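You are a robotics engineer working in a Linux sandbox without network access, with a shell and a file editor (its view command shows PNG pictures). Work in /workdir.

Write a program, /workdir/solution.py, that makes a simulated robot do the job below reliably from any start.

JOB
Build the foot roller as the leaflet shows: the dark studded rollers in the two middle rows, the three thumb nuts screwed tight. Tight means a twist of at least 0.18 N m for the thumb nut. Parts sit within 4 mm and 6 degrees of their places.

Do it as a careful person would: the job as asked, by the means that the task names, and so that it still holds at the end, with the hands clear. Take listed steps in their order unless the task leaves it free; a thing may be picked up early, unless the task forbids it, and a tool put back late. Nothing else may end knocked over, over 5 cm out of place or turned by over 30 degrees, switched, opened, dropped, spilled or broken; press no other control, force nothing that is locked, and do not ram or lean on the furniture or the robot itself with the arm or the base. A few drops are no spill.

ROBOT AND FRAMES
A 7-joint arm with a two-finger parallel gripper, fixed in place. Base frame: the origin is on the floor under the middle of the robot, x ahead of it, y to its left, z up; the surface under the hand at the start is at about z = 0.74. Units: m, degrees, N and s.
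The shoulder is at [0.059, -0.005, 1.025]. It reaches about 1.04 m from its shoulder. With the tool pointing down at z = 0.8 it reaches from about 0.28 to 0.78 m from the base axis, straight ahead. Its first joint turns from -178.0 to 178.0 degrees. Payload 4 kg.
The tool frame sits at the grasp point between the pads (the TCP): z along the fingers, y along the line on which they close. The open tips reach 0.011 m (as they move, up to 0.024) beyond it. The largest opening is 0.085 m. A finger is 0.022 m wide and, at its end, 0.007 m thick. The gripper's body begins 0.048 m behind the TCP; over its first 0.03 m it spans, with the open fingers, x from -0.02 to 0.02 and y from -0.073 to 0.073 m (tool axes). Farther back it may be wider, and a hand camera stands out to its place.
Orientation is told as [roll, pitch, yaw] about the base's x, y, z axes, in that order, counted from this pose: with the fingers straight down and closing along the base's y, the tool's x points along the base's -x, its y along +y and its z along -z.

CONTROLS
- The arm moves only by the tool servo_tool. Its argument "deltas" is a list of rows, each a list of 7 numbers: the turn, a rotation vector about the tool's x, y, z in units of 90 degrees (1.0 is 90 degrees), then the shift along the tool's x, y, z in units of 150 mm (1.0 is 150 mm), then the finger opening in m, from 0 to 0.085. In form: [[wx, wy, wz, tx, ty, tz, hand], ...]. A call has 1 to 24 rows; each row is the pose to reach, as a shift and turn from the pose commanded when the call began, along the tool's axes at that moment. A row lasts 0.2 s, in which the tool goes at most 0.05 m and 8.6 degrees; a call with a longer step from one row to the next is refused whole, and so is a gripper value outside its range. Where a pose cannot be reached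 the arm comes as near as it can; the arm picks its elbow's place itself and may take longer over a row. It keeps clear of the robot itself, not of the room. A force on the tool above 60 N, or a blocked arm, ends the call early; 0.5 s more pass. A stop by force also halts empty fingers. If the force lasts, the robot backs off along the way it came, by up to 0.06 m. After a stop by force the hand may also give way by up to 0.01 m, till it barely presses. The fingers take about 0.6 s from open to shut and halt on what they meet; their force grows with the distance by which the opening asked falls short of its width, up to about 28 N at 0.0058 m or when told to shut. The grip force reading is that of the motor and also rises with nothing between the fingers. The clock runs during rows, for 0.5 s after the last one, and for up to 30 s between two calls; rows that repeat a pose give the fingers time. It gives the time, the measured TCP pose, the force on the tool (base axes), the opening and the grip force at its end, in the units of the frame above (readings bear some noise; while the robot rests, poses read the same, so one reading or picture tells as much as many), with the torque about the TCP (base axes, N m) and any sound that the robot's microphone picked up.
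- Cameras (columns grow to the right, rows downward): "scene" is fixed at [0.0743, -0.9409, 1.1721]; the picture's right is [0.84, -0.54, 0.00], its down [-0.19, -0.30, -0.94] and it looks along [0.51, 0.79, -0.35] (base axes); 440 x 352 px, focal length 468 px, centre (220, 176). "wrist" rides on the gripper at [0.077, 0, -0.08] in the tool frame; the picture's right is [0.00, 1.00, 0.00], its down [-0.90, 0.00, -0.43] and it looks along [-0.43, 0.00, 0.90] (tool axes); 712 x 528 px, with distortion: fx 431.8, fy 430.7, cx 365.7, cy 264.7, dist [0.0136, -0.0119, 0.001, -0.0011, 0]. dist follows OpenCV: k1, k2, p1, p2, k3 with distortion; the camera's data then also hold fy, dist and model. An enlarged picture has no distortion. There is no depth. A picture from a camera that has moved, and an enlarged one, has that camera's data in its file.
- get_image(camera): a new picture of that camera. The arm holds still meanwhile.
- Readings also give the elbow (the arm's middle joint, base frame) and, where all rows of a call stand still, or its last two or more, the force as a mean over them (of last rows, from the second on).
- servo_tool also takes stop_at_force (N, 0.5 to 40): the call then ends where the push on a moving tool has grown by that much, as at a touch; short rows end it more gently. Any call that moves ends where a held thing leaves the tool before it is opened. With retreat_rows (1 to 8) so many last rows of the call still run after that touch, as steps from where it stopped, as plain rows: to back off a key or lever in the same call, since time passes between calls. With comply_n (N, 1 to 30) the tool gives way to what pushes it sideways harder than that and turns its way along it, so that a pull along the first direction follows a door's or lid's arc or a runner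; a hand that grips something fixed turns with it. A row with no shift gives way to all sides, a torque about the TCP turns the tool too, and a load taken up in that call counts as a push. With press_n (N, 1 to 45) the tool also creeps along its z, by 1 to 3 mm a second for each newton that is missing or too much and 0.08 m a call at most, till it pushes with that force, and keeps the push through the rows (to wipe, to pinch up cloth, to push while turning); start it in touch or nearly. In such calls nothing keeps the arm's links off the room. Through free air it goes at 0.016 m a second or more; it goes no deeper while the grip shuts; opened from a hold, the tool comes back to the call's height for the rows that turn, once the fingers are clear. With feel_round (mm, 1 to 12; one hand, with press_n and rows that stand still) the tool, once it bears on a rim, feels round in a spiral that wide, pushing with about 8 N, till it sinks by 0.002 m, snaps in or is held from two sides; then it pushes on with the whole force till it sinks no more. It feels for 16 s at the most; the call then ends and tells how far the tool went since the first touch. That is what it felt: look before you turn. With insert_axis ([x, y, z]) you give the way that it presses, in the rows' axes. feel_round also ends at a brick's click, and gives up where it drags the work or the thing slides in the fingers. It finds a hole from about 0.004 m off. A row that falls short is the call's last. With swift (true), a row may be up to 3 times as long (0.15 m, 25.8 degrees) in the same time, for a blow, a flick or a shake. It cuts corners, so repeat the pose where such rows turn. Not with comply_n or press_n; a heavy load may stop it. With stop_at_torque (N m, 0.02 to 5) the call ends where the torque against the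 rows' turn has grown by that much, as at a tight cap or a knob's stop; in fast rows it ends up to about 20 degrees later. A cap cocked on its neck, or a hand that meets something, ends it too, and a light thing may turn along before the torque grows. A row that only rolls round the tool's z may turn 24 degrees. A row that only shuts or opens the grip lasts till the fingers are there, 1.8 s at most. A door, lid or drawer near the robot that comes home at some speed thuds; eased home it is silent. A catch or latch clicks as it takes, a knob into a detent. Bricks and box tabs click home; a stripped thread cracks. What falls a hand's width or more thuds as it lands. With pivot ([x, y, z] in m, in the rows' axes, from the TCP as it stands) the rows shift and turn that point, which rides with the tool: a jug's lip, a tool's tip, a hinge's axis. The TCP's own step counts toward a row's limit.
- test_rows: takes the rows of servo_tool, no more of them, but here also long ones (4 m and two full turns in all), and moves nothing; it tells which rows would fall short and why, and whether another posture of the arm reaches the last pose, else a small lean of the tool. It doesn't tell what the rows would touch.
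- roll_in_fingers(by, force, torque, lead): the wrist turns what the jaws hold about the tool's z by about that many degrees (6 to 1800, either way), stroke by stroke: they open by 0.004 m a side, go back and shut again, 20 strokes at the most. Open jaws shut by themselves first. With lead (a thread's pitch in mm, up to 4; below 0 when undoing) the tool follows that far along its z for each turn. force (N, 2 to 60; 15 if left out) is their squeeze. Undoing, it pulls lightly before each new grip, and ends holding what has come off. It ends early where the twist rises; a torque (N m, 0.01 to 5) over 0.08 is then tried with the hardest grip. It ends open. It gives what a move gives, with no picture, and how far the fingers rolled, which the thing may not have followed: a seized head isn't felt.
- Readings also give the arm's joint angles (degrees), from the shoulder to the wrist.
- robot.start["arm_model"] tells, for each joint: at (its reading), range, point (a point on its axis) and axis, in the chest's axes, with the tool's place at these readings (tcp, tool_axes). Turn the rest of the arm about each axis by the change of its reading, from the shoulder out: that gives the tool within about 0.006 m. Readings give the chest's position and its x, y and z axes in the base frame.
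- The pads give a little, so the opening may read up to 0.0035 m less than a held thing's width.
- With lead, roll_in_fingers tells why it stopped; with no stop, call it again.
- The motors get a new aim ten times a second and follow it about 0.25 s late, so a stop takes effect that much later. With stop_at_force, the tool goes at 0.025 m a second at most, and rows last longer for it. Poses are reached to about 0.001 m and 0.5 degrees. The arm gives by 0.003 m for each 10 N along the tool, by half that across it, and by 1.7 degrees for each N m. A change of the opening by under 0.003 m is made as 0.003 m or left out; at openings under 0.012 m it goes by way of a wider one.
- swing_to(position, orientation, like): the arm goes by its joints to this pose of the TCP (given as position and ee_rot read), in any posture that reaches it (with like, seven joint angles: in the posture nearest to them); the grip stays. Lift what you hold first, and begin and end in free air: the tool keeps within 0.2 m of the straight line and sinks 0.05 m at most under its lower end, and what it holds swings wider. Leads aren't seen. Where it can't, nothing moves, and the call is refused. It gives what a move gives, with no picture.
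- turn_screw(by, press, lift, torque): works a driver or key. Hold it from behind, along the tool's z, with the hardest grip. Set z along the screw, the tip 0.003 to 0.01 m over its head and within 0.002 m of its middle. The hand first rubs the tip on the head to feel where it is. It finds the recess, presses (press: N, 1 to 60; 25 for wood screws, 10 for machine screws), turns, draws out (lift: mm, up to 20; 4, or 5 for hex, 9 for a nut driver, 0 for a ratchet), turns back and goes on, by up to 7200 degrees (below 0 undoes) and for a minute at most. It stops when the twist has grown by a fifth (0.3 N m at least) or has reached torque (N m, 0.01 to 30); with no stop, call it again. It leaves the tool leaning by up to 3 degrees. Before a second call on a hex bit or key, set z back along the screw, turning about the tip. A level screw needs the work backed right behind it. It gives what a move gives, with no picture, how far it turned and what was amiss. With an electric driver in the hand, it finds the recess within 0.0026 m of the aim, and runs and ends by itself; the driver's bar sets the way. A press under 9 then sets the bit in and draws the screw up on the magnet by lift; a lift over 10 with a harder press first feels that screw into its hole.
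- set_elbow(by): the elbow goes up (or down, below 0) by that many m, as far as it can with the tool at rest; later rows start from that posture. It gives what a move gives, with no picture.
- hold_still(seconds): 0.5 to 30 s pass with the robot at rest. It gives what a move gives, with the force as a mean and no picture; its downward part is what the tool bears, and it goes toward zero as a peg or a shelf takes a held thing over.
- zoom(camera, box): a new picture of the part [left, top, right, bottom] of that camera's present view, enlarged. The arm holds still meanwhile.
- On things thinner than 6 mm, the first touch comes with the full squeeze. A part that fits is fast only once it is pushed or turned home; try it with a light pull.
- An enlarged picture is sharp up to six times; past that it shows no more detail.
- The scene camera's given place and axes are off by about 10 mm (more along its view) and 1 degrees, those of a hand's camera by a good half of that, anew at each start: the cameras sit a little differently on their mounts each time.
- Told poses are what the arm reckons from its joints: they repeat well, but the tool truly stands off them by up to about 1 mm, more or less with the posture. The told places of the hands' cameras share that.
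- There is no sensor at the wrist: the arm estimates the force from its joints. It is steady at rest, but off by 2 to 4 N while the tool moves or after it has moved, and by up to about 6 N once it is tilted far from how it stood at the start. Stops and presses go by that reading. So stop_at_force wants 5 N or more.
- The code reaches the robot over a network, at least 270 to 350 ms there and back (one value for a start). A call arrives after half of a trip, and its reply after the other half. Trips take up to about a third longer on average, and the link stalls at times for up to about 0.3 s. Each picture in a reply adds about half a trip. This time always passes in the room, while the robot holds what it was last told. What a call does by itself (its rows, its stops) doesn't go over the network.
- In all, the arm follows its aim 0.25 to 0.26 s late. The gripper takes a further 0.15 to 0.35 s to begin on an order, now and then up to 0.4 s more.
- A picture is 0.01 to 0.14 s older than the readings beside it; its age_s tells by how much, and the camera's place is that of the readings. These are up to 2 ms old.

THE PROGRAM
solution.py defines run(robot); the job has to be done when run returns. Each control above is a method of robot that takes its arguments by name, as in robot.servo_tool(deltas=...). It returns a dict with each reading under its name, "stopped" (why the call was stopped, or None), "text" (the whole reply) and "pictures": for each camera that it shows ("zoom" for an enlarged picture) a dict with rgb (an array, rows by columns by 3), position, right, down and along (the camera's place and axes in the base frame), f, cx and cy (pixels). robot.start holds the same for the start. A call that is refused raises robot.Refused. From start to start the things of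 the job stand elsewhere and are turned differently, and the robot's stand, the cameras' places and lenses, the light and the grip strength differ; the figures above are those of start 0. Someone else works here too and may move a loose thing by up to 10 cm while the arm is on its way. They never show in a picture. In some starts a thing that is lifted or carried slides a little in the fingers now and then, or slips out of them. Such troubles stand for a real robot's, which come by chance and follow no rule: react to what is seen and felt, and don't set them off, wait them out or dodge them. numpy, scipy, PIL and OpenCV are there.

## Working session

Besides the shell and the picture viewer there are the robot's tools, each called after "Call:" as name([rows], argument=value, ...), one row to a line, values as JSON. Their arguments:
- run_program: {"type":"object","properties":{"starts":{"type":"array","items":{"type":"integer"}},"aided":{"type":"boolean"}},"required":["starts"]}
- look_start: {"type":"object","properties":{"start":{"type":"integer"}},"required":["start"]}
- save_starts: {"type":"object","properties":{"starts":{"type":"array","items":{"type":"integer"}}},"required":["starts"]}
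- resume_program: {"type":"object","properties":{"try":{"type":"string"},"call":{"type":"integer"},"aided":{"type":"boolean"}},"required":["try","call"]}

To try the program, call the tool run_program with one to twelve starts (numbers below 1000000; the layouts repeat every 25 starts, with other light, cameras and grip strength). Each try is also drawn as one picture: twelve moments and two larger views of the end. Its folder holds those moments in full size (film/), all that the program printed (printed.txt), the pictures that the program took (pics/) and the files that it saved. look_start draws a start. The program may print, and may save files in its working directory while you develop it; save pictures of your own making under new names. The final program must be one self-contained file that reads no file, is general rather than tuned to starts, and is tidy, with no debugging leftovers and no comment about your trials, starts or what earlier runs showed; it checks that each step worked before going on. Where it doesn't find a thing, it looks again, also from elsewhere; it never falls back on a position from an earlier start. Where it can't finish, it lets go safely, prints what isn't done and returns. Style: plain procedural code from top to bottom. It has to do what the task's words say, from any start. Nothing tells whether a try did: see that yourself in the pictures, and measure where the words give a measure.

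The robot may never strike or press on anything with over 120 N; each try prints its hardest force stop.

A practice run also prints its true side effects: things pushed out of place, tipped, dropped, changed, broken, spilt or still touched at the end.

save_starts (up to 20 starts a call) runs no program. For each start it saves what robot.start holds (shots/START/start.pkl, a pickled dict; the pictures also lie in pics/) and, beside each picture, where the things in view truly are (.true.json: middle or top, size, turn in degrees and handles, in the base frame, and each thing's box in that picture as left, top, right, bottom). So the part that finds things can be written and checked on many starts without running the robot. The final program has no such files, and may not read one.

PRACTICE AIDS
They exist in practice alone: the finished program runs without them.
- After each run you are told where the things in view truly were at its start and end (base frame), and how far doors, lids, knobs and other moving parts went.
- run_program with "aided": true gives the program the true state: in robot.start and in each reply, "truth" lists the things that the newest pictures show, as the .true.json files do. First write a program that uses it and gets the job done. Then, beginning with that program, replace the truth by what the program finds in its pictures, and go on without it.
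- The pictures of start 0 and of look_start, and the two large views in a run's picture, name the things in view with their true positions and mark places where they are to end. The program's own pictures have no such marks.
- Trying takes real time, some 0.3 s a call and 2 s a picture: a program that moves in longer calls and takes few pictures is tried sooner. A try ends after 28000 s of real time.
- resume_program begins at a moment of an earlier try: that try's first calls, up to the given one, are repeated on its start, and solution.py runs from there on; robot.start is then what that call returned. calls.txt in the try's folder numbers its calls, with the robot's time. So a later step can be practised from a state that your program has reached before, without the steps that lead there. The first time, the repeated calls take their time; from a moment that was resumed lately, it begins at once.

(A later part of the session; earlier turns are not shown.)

```bash
cd /workdir; cat src/p3_see.py src/p4_room.py
```

```text
# ---------------------------------------------------------------- seeing

def develop(picture):
    """A picture without distortion, with its tints and the lie of its edges."""
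    lens = np.array([[picture["f"], 0, picture["cx"]], [0, picture.get("fy", picture["f"]), picture["cy"]], Z])
    maps = cv2.initUndistortRectifyMap(lens, np.array(picture.get("dist", np.zeros(5))), None, lens,
                                       picture["rgb"].shape[1::-1], cv2.CV_32FC1)
    image = cv2.remap(picture["rgb"].astype(np.float32), *maps, cv2.INTER_CUBIC, borderMode=cv2.BORDER_REPLICATE)
    red, green, blue = np.log(cv2.GaussianBlur(image, (0, 0), 1.2).clip(0) + 2).transpose(2, 0, 1)
    image = cv2.GaussianBlur(image, (0, 0), 0.7) / np.median(image)
    return SimpleNamespace(lens=lens, image=image, tints=np.dstack([red - green, green - blue, green]),
                           grain=grain_of(image), tool=S.tool, width=S.width)


def grain_of(image):
    """For each pixel a complex number: twice the angle of the edge there, and up to 1 for its clearness."""
    slope = (cv2.Sobel(image, cv2.CV_32F, 1, 0) + 1j * cv2.Sobel(image, cv2.CV_32F, 0, 1)) / 8
    energy = (abs(slope) ** 2).sum(2)
    floor = (FAINT * (image.mean(2) + 0.2)) ** 2 + 0.3 * cv2.GaussianBlur(energy, (0, 0), 2.5)
    return -(slope ** 2).sum(2) / (energy + floor)


def look():
    read(S.robot.hold_still(seconds=0.5))
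    return develop(S.robot.get_image(camera="wrist")["pictures"]["wrist"])


def eye_of(view):
    return (view.tool @ S.mount)[:3, 3]


def project(view, points):
    rays = carry(inv(view.tool @ S.mount), points) @ view.lens.T
    return rays[..., :2] / np.maximum(rays[..., 2:], 1e-3)


def sample(image, pixels):
    """The image's values at these pixels (rows, columns, 2); zero outside it."""
    pixels = pixels.astype(np.float32)
    if np.iscomplexobj(image):
        return sample(image.real.copy(), pixels) + 1j * sample(image.imag.copy(), pixels)
    return cv2.remap(image, pixels, None, cv2.INTER_LINEAR)


def in_sight(view, points, things):
    """Which points lie within the picture, hidden neither by the fingers nor by these things."""
    pixels = project(view, points)
    seen = ((pixels > 4) & (pixels < np.array(view.image.shape[1::-1]) - 5)).all(1)
    fingers = [(view.tool @ place, half + S.doubt, None) for place, half, _ in finger_solids(round(view.width, 3))]
    for place, half, axis in fingers + placed_solids(things):
        half = half - 0.0003 if axis is None else half * np.where(np.arange(3) == axis, 0.98, 0.7)
        start = carry(inv(place), points)
        way = carry(inv(place), eye_of(view)) - start + 1e-12
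        a, b = (-half - start) / way, (half - start) / way
        enter, leave = np.minimum(a, b).max(1), np.maximum(a, b).min(1)
        seen &= (enter > leave) | (leave < 0) | (enter > 1)
    return seen


def seen_edges(view, kind, place, others):
    """The edges in sight of a thing at that place, in its own frame, and their share of all its edges."""
    edges = outline(kind, carry(inv(place), eye_of(view)))
    own = [] if kind in ("rail", "nut") else [thing(kind, place)]
    if kind == "frame":
        own += [thing(part.kind, place @ part.seat) for part in S.built]
    seen = in_sight(view, carry(place, edges[:, :3]), own + list(others))
    return edges[seen], seen.mean()


def traced(view, edges, places):
    """Where these edges fall in the picture, for one or many places, and which way they run there."""
    points, ahead = [p @ places[..., :3, :3].swapaxes(-1, -2) + places[..., None, :3, 3]
                     for p in (edges[:, :3], edges[:, :3] + 1e-4 * edges[:, 3:])]
    pixels = project(view, points)
    way = project(view, ahead) - pixels
    return pixels, way / (norm(way, axis=-1, keepdims=True) + 1e-12)


def agreement(view, edges, places, blur=0.0):
    """For each place, how well the picture's edges follow the thing's; 1 at best."""
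    pixels, way = traced(view, edges, np.array(places))
    grain = view.grain
    if blur:
        grain = cv2.GaussianBlur(grain.real.copy(), (0, 0), blur) + 1j * cv2.GaussianBlur(grain.imag.copy(), (0, 0), blur)
    return (sample(grain, pixels) * (way[..., 0] - 1j * way[..., 1]) ** 2).real.sum(1) / max(len(edges), 10)


def edge_offsets(view, pixels, way, reach):
    """How far beside each point the picture has an edge of the same direction, and how clear that is."""
    across = way[:, ::-1] * (-1, 1)
    steps = np.arange(-reach - 1, reach + 1.1, 0.5)
    probes = pixels[:, None] + steps[:, None] * across[:, None]
    profile = sum(sample(view.image, probes + k * way[:, None]) for k in (-1, 0, 1)) / 3
    slope = norm(profile[:, 2:] - profile[:, :-2], axis=2)
    clear = (sample(view.grain, probes[:, 2:-2]) * (way[:, :1] - 1j * way[:, 1:]) ** 2).real.clip(0)
    left, middle, right = slope[:, :-2], slope[:, 1:-1], slope[:, 2:]
    merit = clear * np.sqrt(middle) * ((middle >= left) & (middle > right)) * np.exp(-(steps[2:-2] / reach) ** 2)
    best = np.arange(len(pixels)), merit.argmax(1)
    bend = np.minimum(left - 2 * middle + right, -1e-9)[best]
    offsets = steps[2:-2][best[1]] + (0.25 * (left - right)[best] / bend).clip(-0.25, 0.25)
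    return offsets, across, clear[best] * (merit[best] > 0)


def fit(views, kind, guess, spread, others=(), reaches=REACHES):
    """Lays a thing's outline on the edges in these pictures.

    The spread tells how far it may be from the guess: along its axes and about them.
    The result has its place, its match with the pictures and the share of it that is in sight.
    """
    spread = np.r_[spread[:3], np.radians(spread[3:])]
    change, place = np.zeros(6), guess
    for reach in reaches:
        sights = [(view, *seen_edges(view, kind, place, others)) for view in views]
        sights = [sight for sight in sights if len(sight[1]) >= 10]
        nudged = np.array([guess @ small_move(change + 1e-5 * unit) for unit in np.eye(6)])
        stiffness, pull = np.diag(spread ** -2.0), -change / spread ** 2
        for view, edges, _ in sights:
            pixels, way = traced(view, edges, place)
            offsets, across, clear = edge_offsets(view, pixels, way, reach)
            slopes = ((traced(view, edges, nudged)[0] - pixels) * across).sum(2).T / 1e-5
            weighted = slopes.T * clear / (1 + (2.5 * offsets / reach) ** 2) / EDGE_NOISE ** 2
            stiffness, pull = stiffness + weighted @ slopes, pull + weighted @ offsets
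        change = change + np.linalg.solve(stiffness, pull)
        place = guess @ small_move(change)
    shares = sum(share for _, _, share in sights)
    match = sum(agreement(view, edges, [place])[0] * share for view, edges, share in sights) / (shares + 1e-9)
    return SimpleNamespace(**vars(thing(kind, place)), match=match, share=shares / len(views))


def around(guess, *moves):
    """All places that these shifts along a thing's axes and turns about them give."""
    moves = np.array(list(product(*moves)))
    changes = np.tile(np.eye(4), (len(moves), 1, 1))
    changes[:, :3, :3], changes[:, :3, 3] = turn(moves[:, 3:]), moves[:, :3]
    return guess @ changes


def steps_to(limit, step):
    return np.arange(-round(limit / step), round(limit / step) + 1) * step


def best_of(views, kind, places, others=(), blur=1.5):
    """The one of these places at which the thing suits the pictures best. The middle one sets its outline."""
    scores = np.zeros(len(places))
    for view in views:
        edges, share = seen_edges(view, kind, places[len(places) // 2], others)
        for first in range(0, len(places) * (len(edges) >= 10), 10000):
            batch = slice(first, first + 10000)
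            scores[batch] += share * agreement(view, edges[::len(edges) // 150 + 1], places[batch], blur)
    return places[scores.argmax() if scores.any() else len(places) // 2]


def colour_bins(view):
    bins = ((view.tints - S.table_tint) / (0.025, 0.04, 0.2) + 16).astype(int)
    return np.ravel_multi_index(bins.transpose(2, 0, 1), (32, 32, 32), mode="clip")


def histogram(bins):
    counts = np.bincount(bins.ravel(), minlength=32 ** 3) / max(1, bins.size)
    return ndimage.gaussian_filter(counts.reshape(32, 32, 32), 0.8).ravel()


def tinted(view, kind):
    """The pixels that have a kind's colour."""
    low, high = TINTS[kind]
    tints = view.tints - S.table_tint
    return ((tints > low) & (tints < high)).all(2).astype(np.float32)


def likeness(view, kind):
    """The pixels that look like a kind. Rollers are told from wood and shade by their texture and learnt colours."""
    if kind not in S.palettes:
        return tinted(view, kind)
    bins = colour_bins(view)
    usual = (S.palettes[kind] > 0.7 * histogram(bins) + 1e-5)[bins]
    textured = cv2.GaussianBlur(abs(view.grain), (0, 0), 5) > TEXTURE
    return cv2.morphologyEx(tinted(view, kind) * usual * textured, cv2.MORPH_CLOSE, np.ones((5, 5)))


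def silhouette(view, one):
    """The pixels that the main body of a thing covers."""
    corners = project(view, carry(one.place, skin(one.solids[0], 0.01))).clip(-9000, 9000).astype(np.int32)
    return cv2.fillConvexPoly(np.zeros(view.image.shape[:2], np.uint8), cv2.convexHull(corners), 1) > 0


def surface(views, one):
    """How much of a thing has its kind's colour, and how clearly edges run across it, as on a roller."""
    points = np.array(list(product(np.linspace(-0.8, 0.8, 60), steps_to(0.6, 0.3), [0]))) * HALF[one.kind]
    edges, found = np.c_[points, np.tile(X, (len(points), 1))], []
    for view in views:
        seen = in_sight(view, carry(one.place, points), screens())
        if seen.any():
            pixels, way = traced(view, edges[seen], one.place)
            grain = sample(view.grain, pixels[None])[0] * (way[:, 0] - 1j * way[:, 1]) ** 2
            found.append(np.c_[sample(tinted(view, one.kind), pixels[None])[0], (abs(grain) - grain.real) / 2])
    return np.vstack(found).mean(0) if found else (0.0, 0.0)


def level_grid(view, middle, span, cell, others):
    """A level grid round a point: its places, their pixels and which of them are in sight."""
    steps = steps_to(span, cell)
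    grid = middle + steps[:, None, None] * Y + steps[None, :, None] * X
    free = in_sight(view, grid[::4, ::4].reshape(-1, 3), others).reshape(grid[::4, ::4].shape[:2])
    return grid, project(view, grid), cv2.resize(free.astype(np.float32), grid.shape[:2])


def spot(view, kind, middle, span, cell, others=()):
    """Likely places of things of a kind that lie level, within a span round a point at their height."""
    top = 0 if kind in ROLLERS else HALF[kind][2]
    depth = eye_of(view)[2] - middle[2] - top
    grid, pixels, free = level_grid(view, middle + top * Z, span, cell, others)
    smooth = cv2.GaussianBlur(view.image, (0, 0), 0.35 * cell * view.lens[0, 0] / depth)
    size = (fft.next_fast_len(len(grid) + round(max(HALF[kind]) / cell)),) * 2
    grain = fft.fft2(grain_of(sample(smooth, pixels)) * free, size)
    edges = outline(kind, (depth + top) * Z)
    flat = (edges[:, 0] + 1j * edges[:, 1]) * depth / (depth + top - edges[:, 2]) / cell
    best, best_yaw = np.zeros(grid.shape[:2]), np.zeros(grid.shape[:2])
    for yaw in np.arange(0, np.pi, np.pi if kind == "nut" else 1.2 * cell / max(HALF[kind])):
        points, way = flat * np.exp(1j * yaw), (edges[:, 3] + 1j * edges[:, 4]) * np.exp(1j * yaw)
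        stencil = np.zeros(size, np.complex64)
        np.add.at(stencil, (np.rint(points.imag).astype(int), np.rint(points.real).astype(int)), way ** 2)
        score = fft.ifft2(grain * fft.fft2(stencil).conj()).real[:len(grid), :len(grid)] / len(points)
        best_yaw[score > best] = np.degrees(yaw)
        best = np.maximum(best, score)
    colour = sample(tinted(view, kind), pixels) * free
    best *= cv2.GaussianBlur(colour, (0, 0), min(HALF[kind][:2]) / 2 / cell) > 0.3
    apart = 2 * round(0.008 / cell) + 1
    peaks = np.argwhere((best == cv2.dilate(best, np.ones((apart, apart)))) & (best > 0.1))
    peaks = sorted(map(tuple, peaks), key=lambda peak: -best[peak])
    return [pose(grid[peak] - top * Z, turn(best_yaw[peak] * Z)) for peak in peaks]

# ---------------------------------------------------------------- keeping clear

def built_parts():
    return [thing(part.kind, S.frame.place @ part.seat) for part in S.built]


def surroundings(without=None):
    return [one for one in S.fixtures + [S.frame] + built_parts() + S.loose if one is not without]


def skin(solid, spacing):
    """Points on a solid's surface."""
    place, half, axis = solid
    points = np.array(list(product(*[np.linspace(-1, 1, int(2 * h / spacing) + 2) for h in half])))
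    points = points[abs(points).max(1) == 1]
    if axis is not None:
        across = np.arange(3) != axis
        points[:, across] *= (abs(points[:, across]).max(1) / (norm(points[:, across], axis=1) + 1e-9))[:, None]
    return carry(place, points * half)


@cache
def hand_skin(opening):
    """Points on the hand, each with the room it needs beyond what the fingertips do."""
    found = []
    for solid in hand_solids(opening):
        back = -solid[0][2, 3]
        spacing, margin = (0.004, 0) if back < 0.015 else (0.006, 0.001) if back < 0.12 else (0.016, 0.01)
        points = skin(solid, spacing)
        found.append(np.c_[points, np.full(len(points), margin)])
    return np.vstack(found)


@cache
def swept_skin(opening, shut):
    """Points on the hand at an opening, and on its fingertips as they close from there."""
    tips = [hand_skin(round(width, 3)) for width in np.arange(shut, opening, 0.01)]
    return np.vstack([hand_skin(opening)] + [points[points[:, 2] > 0.005] for points in tips])


def distances(points, placed):
    """How far each point is from the nearest of these solids, up to 0.05; negative inside one."""
    nearest = np.full(len(points), 0.05)
    low, high = points.min(0) - 0.05, points.max(0) + 0.05
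    for place, half, axis in placed:
        extent = abs(place[:3, :3]) @ half
        if (place[:3, 3] + extent < low).any() or (place[:3, 3] - extent > high).any():
            continue
        local = (points - place[:3, 3]) @ place[:3, :3]
        outside = abs(local) - half
        if axis is not None:
            outside = np.c_[outside[:, axis], norm(np.delete(local, axis, 1), axis=1) - half[1]]
        nearest = np.minimum(nearest, norm(outside.clip(0), axis=1) + outside.max(1).clip(None, 0))
    return nearest


def clearances(points, placed):
    return np.minimum(distances(points, placed), points[:, 2] - TABLE)


def room(tools, points, placed):
    """The least room that these points, riding with the tool, have at any of these poses."""
    return min((clearances(carry(tool, points[:, :3]), placed) - points[:, 3]).min() for tool in tools)


def load_skin():
    """Points on the hand as it is now, and on what it holds."""
    points = hand_skin(round(S.width, 3))
    for solid in placed_solids([S.held] if S.held else []):
        points = np.vstack([points, np.pad(skin(solid, 0.005), ((0, 0), (0, 1)))])
    return points


def upward(tool):
    """The steepest way up that stays between the fingers, for one or many poses of the tool."""
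    way = Z - tool[..., :3, 1] * tool[..., 2:3, 1]
    return way / (norm(way, axis=-1, keepdims=True) + 1e-9)


def raised(tool, by):
    return shifted(tool, by * upward(tool))


def travel(goal, opening=None):
    """Goes to the goal over the top of things and round the leaflet. Tells whether it got there."""
    set_fingers(opening or S.opening)
    points, placed = load_skin(), placed_solids(surroundings())
    ends = [(end, room([end], points, placed)) for end in (S.tool, goal)]
    routes = [[goal]] if near(S.tool, goal, 0.05, 30) else []
    for up, back, out in sorted(product((0, 0.02, 0.05, 0.1, 0.2), (0, 0.05, 0.1, 0.2), (0, 0.04)), key=sum):
        corners = []
        for end in (S.tool, goal):
            over = shifted(end, max(0, CARRY_Z + up - carry(end, points[:, :3])[:, 2].min()) * Z)
            over[1, 3] += out * np.sign(end[1, 3] - S.frame.place[1, 3])
            corners.append([over, shifted(over, -back * end[:3, 2] * (1, 1, 0) - back * X / 2)][:1 + (back > 0)])
        routes.append(corners[0] + corners[1][::-1] + [goal])
    least_lack, best_route = 0.008, None
    for route in routes:
        way, start, yaw = [], S.tool, S.yaw
        for corner in route:
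            leg, yaw = line_to(start, corner, yaw, 0.012)
            way, start = way + leg, corner
        lack = max(stretch(np.array(way))) - FULL_REACH
        for tool in way:
            if lack < least_lack:
                wanted = min(0.012, *[left + 0.1 * gap(end, tool)[0] for end, left in ends])
                lack = max(lack, wanted - room([tool], points, placed))
        if lack < least_lack:
            least_lack, best_route = lack, route
        if lack < 0.001:
            break
    for corner in best_route or []:
        lowering = corner is goal and corner[2, 3] < S.tool[2, 3] - 0.005 and near(corner, S.tool, 0.12, 5)
        if not near(S.tool, corner, 0.002, 1) and not move(corner, 0.02 if S.held else 0.04, 10 * lowering):
            return False
    return near(S.tool, goal, 0.008, 5)


def cheapest(tools, costs, openings, shut=OPEN, without=None):
    """Of tool poses, each with a cost and an opening, the best that the arm reaches and the hand has room to shut at."""
    wound = abs(nearest_angle(heading(np.cross(tools[:, :3, 1], Z)) - easy_yaw(tools[:, :3, 3]), 0))
    turned = np.degrees(np.arccos((((tools[:, :3, :3] * S.tool[:3, :3]).sum((1, 2)) - 1) / 2).clip(-1, 1)))
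    costs = costs + (wound / 130) ** 2 + turned / 120 + 60 * (stretch(tools) - EASY_REACH).clip(0)
    wrists = tools[:, :2, 3] - WRIST_TO_TCP * tools[:, :2, 2]
    for tool in S.missed:
        alike = (tools[:, :3, :3] * tool[:3, :3]).sum((1, 2)) > 2.9
        costs = costs + 2 * alike * (norm(tools[:, :3, 3] - tool[:3, 3], axis=1) < 0.012)
    possible = (wound < 140) & (stretch(tools) < FULL_REACH - 0.004) & (norm(wrists, axis=1) > NEAREST_WRIST)
    possible &= tools[:, 2, 2] < -0.35
    tools, costs, openings, numbers = tools[possible], costs[possible], openings[possible], np.flatnonzero(possible)
    placed = placed_solids(surroundings(without))
    least = np.full(len(tools), 0.004)
    while len(tools):
        best = (costs + 1500 * (0.004 - least) + 10000 * (0.001 - least).clip(0)).argmin()
        points, lifts = swept_skin(openings[best], shut), (0, LOOK_UP / 2, LOOK_UP)
        rooms = np.array([clearances(carry(raised(tools[best], lift), points[:, :3]), placed) - points[:, 3]
                          for lift in lifts])
        if rooms.min() > least[best] - 1e-5:
            return SimpleNamespace(tool=tools[best], opening=openings[best], number=numbers[best])
        # The tightest point of this pose is tried on all others at once.
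        lift, point = np.unravel_index(rooms.argmin(), rooms.shape)
        same = openings == openings[best]
        there = tools[same, :3] @ np.r_[points[point, :3], 1] + lifts[lift] * upward(tools[same])
        least[same] = np.minimum(least[same], clearances(there, placed) - points[point, 3])
        tools, costs, openings, numbers, least = [values[least > -0.001]
                                                  for values in (tools, costs, openings, numbers, least)]
    return None


def level_like(place):
    """The same place and length direction, with z as far up as it goes."""
    x = place[:3, 0]
    y = np.cross(Z, x) / norm(np.cross(Z, x))
    return pose(place[:3, 3], np.c_[x, y, np.cross(x, y)])


def turnings(kind):
    """The turns that leave a part as it was."""
    if kind == "nut":
        return np.array([pose(axes=turn(yaw * Z)) for yaw in range(0, 360, 3)])
    spins = steps_to(48, 8) if kind in ROLLERS else [0]
    return np.array([pose(axes=turn(yaw * Z) @ turn(spin * X)) for yaw in (0, 180) for spin in spins])


def sideways_lean(tools):
    return np.degrees(np.arcsin(abs(tools[..., 2, 1]).clip(0, 1)))


def ways_to_hold(part):
    """The frames in which to grip a part, best first, each with the best lean of the hand along it.

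    Only the first leads to its seat; the others serve to get it out of where it lies and to turn it over.
    """
    if part.kind in ROLLERS:
        return [(level_like(part.place), 0)]
    if part.kind == "rail":
        return [(part.place @ pose(axes=turn(roll * X)), RAIL_GRIP.pitches[0]) for roll in (0, 90, -90)]
    return [(part.place, 0), (part.place @ pose(axes=turn(180 * X)), 45), (pose(part.place[:3, 3]), 0)]


def grip_pose(kind, pitch, along, aside, higher):
    """The tool's pose in a part's frame, and how much of the usual depth of the grip is lost with it."""
    sin, cos = abs(np.sin(np.radians(pitch))) + 1e-9, np.cos(np.radians(pitch))
    height = higher - GRIPS[kind].depth + PAD * (cos + sin)
    if kind == "nut":
        # A nut is met only along its middle, and first by the finger that still stands wide and drawn back.
        edge = height - min((PAD + along * sin) / cos, (PAD - along * cos) / sin)
        higher = edge + NUT_GRIP.depth + finger_swing(NUT_GRIP.width + 2 * abs(aside))[1]
    return pose([along, aside, height], attitude(180, pitch)) @ pose((PAD - TIP) * Z), higher


def plan_grasp(part):
    """The tool pose and the opening with which to take a part, and whether that grip is firm; or None.

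    Beside an obstacle the hand may stand off-centre, for a nut opened wider; the closing finger draws the part in.
    """
    grip = GRIPS[part.kind]
    choices = [(choice, *grip_pose(part.kind, *choice))
               for choice in product(grip.pitches, grip.alongs, grip.asides, grip.highers)]
    choices = [choice for choice in choices if choice[2] <= grip.highers[-1] + 0.002]
    for rank, (body, best_pitch) in enumerate(ways_to_hold(part)):
        bodies = body @ turnings(part.kind)
        tools, costs, openings = [], [], []
        for (pitch, along, aside, _), tool, lost in choices:
            tools.append(bodies @ tool)
            lean = np.degrees(np.arccos(-tools[-1][:, 2, 2].clip(-1, 1)))
            costs.append(abs(pitch - best_pitch) / 20 + (lean - abs(pitch)).clip(0) / 15 + sideways_lean(bodies) / 16
                         + 5 * abs(along) / HALF[part.kind][0] + abs(aside) / 0.005 + max(0, lost) / 0.0015)
            openings.append(np.full(len(bodies), grip.opening + 2 * abs(aside) * (part.kind == "nut")))
        plan = cheapest(*map(np.concatenate, (tools, costs, openings)), grip.width, part)
        if plan:
            plan.firm = rank == 0 and choices[plan.number // len(bodies)][2] <= FIRM_LOSS
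            return plan
    return None


def plan_drag(part):
    """The pose that holds the shut fingertips just over a part, and the way to draw it to a freer spot; or None."""
    points, placed = carry(part.place, skin(part.solids[0], 0.004)), placed_solids(surroundings(part))
    ways = turn(np.arange(0, 360, 2)[:, None] * Z) @ X * max(2 * PAD, 0.6 * HALF[part.kind][0])
    rooms = np.array([[distances(points + share * way, placed) for share in (0.3, 0.6, 1)] for way in ways])
    way = ways[(rooms[:, -1].clip(0, 0.02).mean(1) + 2 * rooms.min((1, 2)).clip(None, 0) - ways[:, 0] / 100).argmax()]
    top = points[(points[:, 2] - 0.2 * norm((points - part.place[:3, 3])[:, :2], axis=1)).argmax()]
    leans = [(0, 0)] + list(product((10, 20, 35, 50), range(0, 360, 45)))
    choices = list(product(heading(way) + np.arange(0, 360, 30), leans, steps_to(0.008, 0.004), steps_to(0.006, 0.003)))
    tools = np.array([pose(top + 0.004 * Z, attitude(yaw, *lean)) @ pose([x, y, -TIP]) for yaw, lean, x, y in choices])
    costs = np.array([lean[0] / 10 + np.hypot(x, y) / 0.004 for _, lean, x, y in choices])
    plan = cheapest(tools, costs + 2 * abs(tools[:, :3, 1] @ way) / norm(way), np.zeros(len(tools)))
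    return plan and (plan.tool, way)


def plan_seating(seat):
    """The tool pose that brings the held part into its seat, or None."""
    tools = seat @ turnings(S.held.kind) @ inv(S.held.place)
    grip = GRIPS[S.held.kind]
    return cheapest(tools, sideways_lean(tools) / 16, np.full(len(tools), grip.opening), grip.width)
```

```bash
cd /workdir; cat src/p5_find.py
```

```text
# ---------------------------------------------------------------- finding things

def view_middle(view, height):
    camera = view.tool @ S.mount
    return camera[:3, 3] + camera[:3, 2] * (height - camera[2, 3]) / camera[2, 2]


def on_table(place):
    """The level pose on the table nearest to a frame's, taking the half turn that points away from the robot."""
    return pose([*place[:2, 3], TABLE], turn(nearest_angle(2 * heading(place[:3, 0]), 0) / 2 * Z))


def rise():
    """Lifts the hand clear of everything and brings it to the middle of the table."""
    goal = pose([OVERVIEW[0][0], OVERVIEW[0][1], OVERVIEW_Z], attitude(180, OVERVIEW[0][2]))
    if S.frame and S.tool[2, 3] < OVERVIEW_Z - 0.01:
        travel(pose(goal[:3, 3], S.tool[:3, :3]))
    move(shifted(S.tool, max(0, OVERVIEW_Z - S.tool[2, 3]) * Z))
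    swing(goal)


def overview(aside=0.0):
    """Pictures of the whole table from above."""
    rise()
    set_fingers(OPEN)
    views = []
    for x, y, lean in OVERVIEW:
        move(pose([x - abs(aside) / 2, y + aside, OVERVIEW_Z], attitude(180, lean)))
        views.append(look())
    rise()
    return views


def find_frame(views):
    """The view that shows the frame best and the frame as it shows there, or None."""
    found = []
    for view in views:
        for guess in spot(view, "frame", view_middle(view, TABLE), 0.33, 0.003)[:3]:
            seen = fit([view], "frame", on_table(guess), (0.01, 0.01, 0.01, 1, 1, 3), reaches=(8, 6, 4, 3, 2, 2))
            if seen.match > 0.4 and seen.share > 0.25:
                found.append((view, seen))
    return max(found, key=lambda pair: pair[1].match * pair[1].share ** 0.25, default=None)


def solve_mount(given, sightings):
    """Sets the camera's mount and the frame's place so that they agree with every sighting of the frame."""
    def frame_at(unknowns):
        return S.frame.place @ small_move([*unknowns[6:8], 0, 0, 0, unknowns[8]])

    def errors(unknowns):
        found = [unknowns[:3] / 0.008, unknowns[3:6] / 0.012]
        for tool, seen in sightings:
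            off = inv(frame_at(unknowns)) @ tool @ given @ small_move(unknowns[:6]) @ seen
            found += [off[:3, 3] / 0.0005, Rotation.from_matrix(off[:3, :3]).as_rotvec() / 0.003]
        return np.concatenate(found)

    result = least_squares(errors, np.zeros(9), x_scale=0.01, loss="soft_l1")
    S.mount, S.frame.place = given @ small_move(result.x[:6]), frame_at(result.x)
    return np.sqrt(np.mean(result.fun[6:] ** 2))


def calibrate(view, seen):
    """Finds how the camera truly sits on the hand by looking at the frame from several sides."""
    given = S.mount
    S.frame = thing("frame", on_table(seen.place))
    sightings = [(view.tool, inv(view.tool @ S.mount) @ seen.place)]
    misfit = solve_mount(given, sightings)
    for x, y, z, yaw, lean, toward in FRAME_VIEWS:
        move(shifted(pose([x, y, z], attitude(yaw, lean, toward)), S.frame.place[:3, 3]))
        view = look()
        places = around(S.frame.place, *[steps_to(0.016, 0.001)] * 2, steps_to(0.006, 0.006), [0], [0], [0])
        seen = fit([view], "frame", best_of([view], "frame", places), (0.005, 0.005, 0.005, 1, 1, 1))
        if seen.match > 0.5:
            sightings.append((view.tool, inv(view.tool @ S.mount) @ seen.place))
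            misfit = solve_mount(given, sightings)
    if len(sightings) < len(FRAME_VIEWS) or misfit > 2:
        S.mount, S.frame = given, None
        return False
    S.doubt = 0.001
    return True


def find_leaflet(views):
    """The leaflet, which stands behind the frame, or None."""
    behind = pose(S.frame.place[:3, 3] + (WALL_END + FOOT_X + 0.05) * X)
    places = around(behind, steps_to(0.05, 0.003), steps_to(0.075, 0.003), [0], [0], [0], steps_to(6, 1))
    views = sorted(views, key=lambda view: -seen_edges(view, "leaflet", behind, ())[1])[:3]
    guesses = [best_of([view], "leaflet", places) for view in views]
    for view in views:
        guesses += [fit([view], "leaflet", guess, (0.003, 0.003, 1e-4, 0.01, 0.01, 1)).place for guess in guesses[:3]]
    matches = [np.mean([agreement(view, seen_edges(view, "leaflet", guess, ())[0], [guess])[0] for view in views])
               for guess in guesses]
    return thing("leaflet", guesses[np.argmax(matches)]) if max(matches) > 0.2 else None


def find_trays(views):
    """The green trays, each measured in the picture taken most nearly from above it."""
    found, cell = [], 0.001
    for view in views:
        grid, pixels, free = level_grid(view, view_middle(view, TABLE + TRAY_TOP), 0.33, cell, ())
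        green = (sample(tinted(view, "tray"), pixels) * free > 0.5).astype(np.uint8)
        green = cv2.morphologyEx(green, cv2.MORPH_OPEN, np.ones((3, 3)))
        for contour in cv2.findContours(green, cv2.RETR_EXTERNAL, cv2.CHAIN_APPROX_SIMPLE)[0]:
            middle, size, yaw = cv2.minAreaRect(contour)
            size, yaw = size[::1 - 2 * (round(yaw / 90) % 2)], yaw - 90 * round(yaw / 90)
            if 0.24 < min(size) * cell and max(size) * cell < 0.32:
                place = pose([*grid[0, 0, :2] + np.array(middle) * cell, TABLE], turn(yaw * Z))
                found.append((norm((place[:3, 3] - eye_of(view))[:2]), tray(place, *(np.array(size) + 1) * cell / 2)))
    trays = []
    for _, one in sorted(found, key=lambda pair: pair[0]):
        if all(gap(one.place, other.place)[0] > 0.15 for other in trays):
            trays.append(one)
    return trays


def resting_height(kind, point):
    """The height of the middle of such a part where it lies level there."""
    for one in S.fixtures:
        if one.kind == "tray" and (abs(carry(inv(one.place), point)[:2]) < one.half).all():
            return TABLE + HALF[kind][2] + (TRAY_CLEATS if kind == "rail" else TRAY_FLOOR)
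    return TABLE + HALF[kind][2]


def at_height(view, place, height):
    """The place moved along the line of sight to that height."""
    ray = place[:3, 3] - eye_of(view)
    return shifted(place, ray * (height - place[2, 3]) / ray[2])


def screens():
    """The large things that may hide a part."""
    return [one for one in S.fixtures + [S.frame] + built_parts() if one.kind != "tray"]


def bulk(things):
    """The solids of these things without their pins and studs."""
    return [solid for solid in placed_solids(things) if solid[2] is None or solid[1][1] > PIN + 1e-6]


def judge(views, kind, guess, spread, reaches=REACHES):
    """Fits a loose part and scores it by shape, colour and room. Its merit is that score, or zero if it is unlikely."""
    seen = fit(views, kind, guess, spread, screens(), reaches)
    colour, ribbing = surface(views, seen)
    sunk = -clearances(carry(seen.place, skin(seen.solids[0], 0.006)), bulk(screens())).min()
    seen.score = seen.match * colour * seen.share ** 0.5 / (1 + (max(0, sunk - 0.002) / 0.006) ** 2)
    likely = seen.match > 0.3 and seen.share > 0.35 and colour > 0.6 and (kind not in ROLLERS or ribbing > RIBBING)
    seen.merit = seen.score * likely
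    return seen


def overlap(a, others):
    """Whether the core of a part lies within one of these things."""
    core = carry(a.place, steps_to(HALF[a.kind][0] - 0.009, 0.004)[:, None] * X)
    return clearances(core, bulk(others)).min() < min(HALF[a.kind]) / 3


def level_parts(view, kind, middle, span, cell):
    """What may be parts of a kind that lie level on the table or in a tray, each with its merit."""
    return [judge([view], kind, at_height(view, guess, resting_height(kind, guess[:3, 3])), LEVEL_SPREAD)
            for guess in spot(view, kind, middle, span, cell, screens()[:1])[:16]]


def missing(kind):
    return sum(step[0] == kind for step in STEPS) - sum(part.kind == kind for part in S.built + S.loose)


def admit(found):
    """Adds the best of these finds to the loose parts, as long as some are missing."""
    for one in sorted(found, key=lambda one: -one.merit):
        if one.merit > 0 and missing(one.kind) and not overlap(one, [S.frame] + built_parts() + S.loose):
            S.loose.append(one)


def learn_colours(views):
    """Notes the colours that the rollers have in this light."""
    for kind in ROLLERS:
        bins = [colour_bins(view)[ndimage.binary_erosion(silhouette(view, one), iterations=3)]
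                for view, one in product(views, S.loose)
                if one.kind == kind and in_sight(view, carry(one.place, skin(one.solids[0], 0.02)), screens()).all()]
        if bins and kind not in S.palettes:
            S.palettes[kind] = histogram(np.concatenate(bins))


def survey(aside):
    """Looks over the table and notes where everything is. Gives the pictures, or none without frame or leaflet."""
    views = overview(aside)
    if not S.fixtures:
        S.table_tint = np.median([view.tints[:300:4, ::4] for view in views[-3:]], (0, 1, 2))
    sighting = find_frame(views)
    if S.frame is None and not (sighting and calibrate(*sighting)):
        return []
    if sighting and not near(on_table(sighting[1].place), S.frame.place, 0.003, 1):
        S.frame.place = on_table(sighting[1].place)
    leaflet = S.fixtures[0] if S.fixtures else find_leaflet(views)
    if leaflet is None:
        return []
    S.fixtures, S.loose = [leaflet] + find_trays(views), []
    admit([one for view, kind in product(views, GRIPS) if missing(kind)
           for one in level_parts(view, kind, view_middle(view, TABLE + TRAY_FLOOR + HALF[kind][2]), 0.36, 0.002)])
    learn_colours(views)
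    return views


def close_views(point):
    """Pictures of a spot from three sides."""
    rolls = np.array([pose(axes=turn(roll * Z)) for roll in range(0, 360, 30)])
    ways = np.array([turn(side * Z) @ turn(lean * Y) for side in range(0, 360, 30) for lean in (10, 22, 35, 50)])
    cameras = np.array([pose(point, way @ FINGERS_DOWN) for way in ways])[:, None] @ rolls
    tools = (cameras @ pose([0, 0.025, -VIEW_DISTANCE]) @ inv(S.mount)).reshape(-1, 4, 4)
    views = []
    for side in (180, 60, -60):
        costs = 20 * norm(ways[:, :, 2] - turn(side * Z) @ turn(22 * Y) @ Z, axis=1)
        plan = cheapest(tools, costs.repeat(len(rolls)), np.full(len(tools), OPEN))
        if plan and travel(plan.tool, OPEN):
            views.append(look())
    return views


def evidence(views, kind, points):
    """How strongly the pictures show a part not yet known at each of these points: from -1 to 1."""
    known = S.fixtures[:1] + [one for one in built_parts() + S.loose if one.kind == kind]
    votes = np.zeros((len(views), len(points)))
    for view, row in zip(views, votes):
        image = 2 * likeness(view, kind) - 1
        for one in known:
            image[ndimage.binary_dilation(silhouette(view, one), iterations=2) & (image > 0)] = 0
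        image = cv2.GaussianBlur(image, (0, 0), 0.5 * min(HALF[kind]) * view.lens[0, 0] / (eye_of(view)[2] - TABLE))
        row[:] = ndimage.map_coordinates(image, project(view, points).T[::-1], order=0)
    likely = np.flatnonzero(votes.max(0) > 0)
    if len(likely):
        votes[:, likely] *= [in_sight(view, points[likely], screens()) for view in views]
        votes[:, likely[clearances(points[likely], bulk(surroundings())) < min(HALF[kind]) - 0.005]] = -1
    return votes.sum(0) / (0.5 + (abs(votes) > 1e-6).sum(0))


def suspects(views, kind, low, high, cell):
    """The likeliest places between two corners for a part that lies in any way, best first."""
    grid = np.stack(np.meshgrid(*map(np.arange, low, high, [cell] * 3), indexing="ij"), -1)
    half = HALF[kind][0] - 0.009
    border = int(half / cell) + 2
    field = np.pad(evidence(views, kind, grid.reshape(-1, 3)).reshape(grid.shape[:3]), border)
    field[:, :, :border] = -1
    step = np.degrees(cell / half)
    ways = around(pose(), [0], [0], [0], [0], [0], np.arange(0, 180, step))[:, None] @ around(
        pose(), [0], [0], [0], [0], steps_to(min(45, np.degrees(0.04 / half)), step), [0])
    ways = ways.reshape(-1, 4, 4)[:1 if kind == "nut" else None]
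    cores = np.rint(ways[:, None, :3, 0] * steps_to(half, half / 5)[:, None] / cell).astype(int)
    strides = np.array(field.strides) // field.itemsize
    middles = np.argsort(-field.ravel())[:min(2000, (field > 0).sum())]
    scores = np.array([field.ravel()[middle + cores @ strides].mean(1) for middle in middles]).reshape(-1, len(ways))
    points = low + cell * (np.transpose(np.unravel_index(middles, field.shape)) - border)
    found = []
    for best in np.argsort(2 * points[:, 2] - scores.max(1)):
        one = thing(kind, shifted(ways[scores[best].argmax()], points[best]))
        if len(found) < 4 and scores[best].max() > 0.05 and not overlap(one, found):
            found.append(one)
    return found


def settle(views, guess):
    """Fits a part that lies in any way, from a rough guess. Gives the best few fits."""
    kind, half = guess.kind, HALF[guess.kind][0]
    if kind == "nut":
        places = [pose(guess.place[:3, 3], turn(side * Z) @ turn(tilt * Y)) for tilt in range(0, 181, 30)
                  for side in np.arange(0, 360, 360 / round(1 + 11 * np.sin(np.radians(tilt))))]
        places = [best_of(views, kind, around(place, *[steps_to(0.009, 0.0015)] * 3, [0], [0], [0]), screens())
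                  for place in places]
    else:
        places, angle = [], np.degrees(0.0015 / half)
        for roll in range(-60, 91, 30) if kind == "rail" else [0]:
            place = guess.place @ pose(axes=turn(roll * X))
            for _ in range(2):
                place = best_of(views, kind, around(place, steps_to(0.015, 0.003), steps_to(0.0045, 0.0015),
                                                    steps_to(0.009, 0.003), [0], steps_to(6 * angle, 2 * angle),
                                                    steps_to(3 * angle, angle)), screens(), blur=2.5)
            places.append(best_of(views, kind, around(place, steps_to(0.03, 0.0015), *[steps_to(0.001, 0.001)] * 2,
                                                      [0], [0], [0]), screens()))
    found = [judge(views, kind, place, FREE_SPREAD[kind], (5, 3)) for place in places]
    return [judge(views, kind, one.place, FREE_SPREAD[kind]) for one in sorted(found, key=lambda one: -one.score)[:4]]


def examine(kind, point):
    """Looks closely round a spot for parts of a kind, however they lie."""
    point = np.r_[point[:2], TABLE + 0.035]
    views = close_views(point)
    if len(views) < 2:
        return
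    seen = fit(views, "frame", S.frame.place, (0.002, 0.002, 0.0005, 0.1, 0.1, 0.7))
    if seen.match > 0.35 and seen.share > 0.3:
        S.frame.place = seen.place
    for guess in suspects(views, kind, point - (0.15, 0.15, 0.029), point + (0.15, 0.15, 0.055), 0.004):
        if missing(kind) and not overlap(guess, S.loose):
            admit(settle(views, guess))


def take_stock(kind, point, aside):
    """Finds out anew where things are. Parts of this kind that have moved are looked at closely, first near a point."""
    before = S.loose
    views = survey(aside)
    moved = [one for one in S.loose if one.kind == kind and all(gap(one.place, old.place)[0] > 0.004 for old in before)]
    S.loose = [one for one in S.loose if not any(one is other for other in moved)]
    points = [one.place[:3, 3] for one in suspects(views, kind, *WORK_SPACE, 0.007)[:3] + moved] + [point]
    for number, point in enumerate(points):
        if missing(kind) and all(norm((point - other)[:2]) > 0.05 for other in points[:number]):
            examine(kind, point)
    admit(moved)
```

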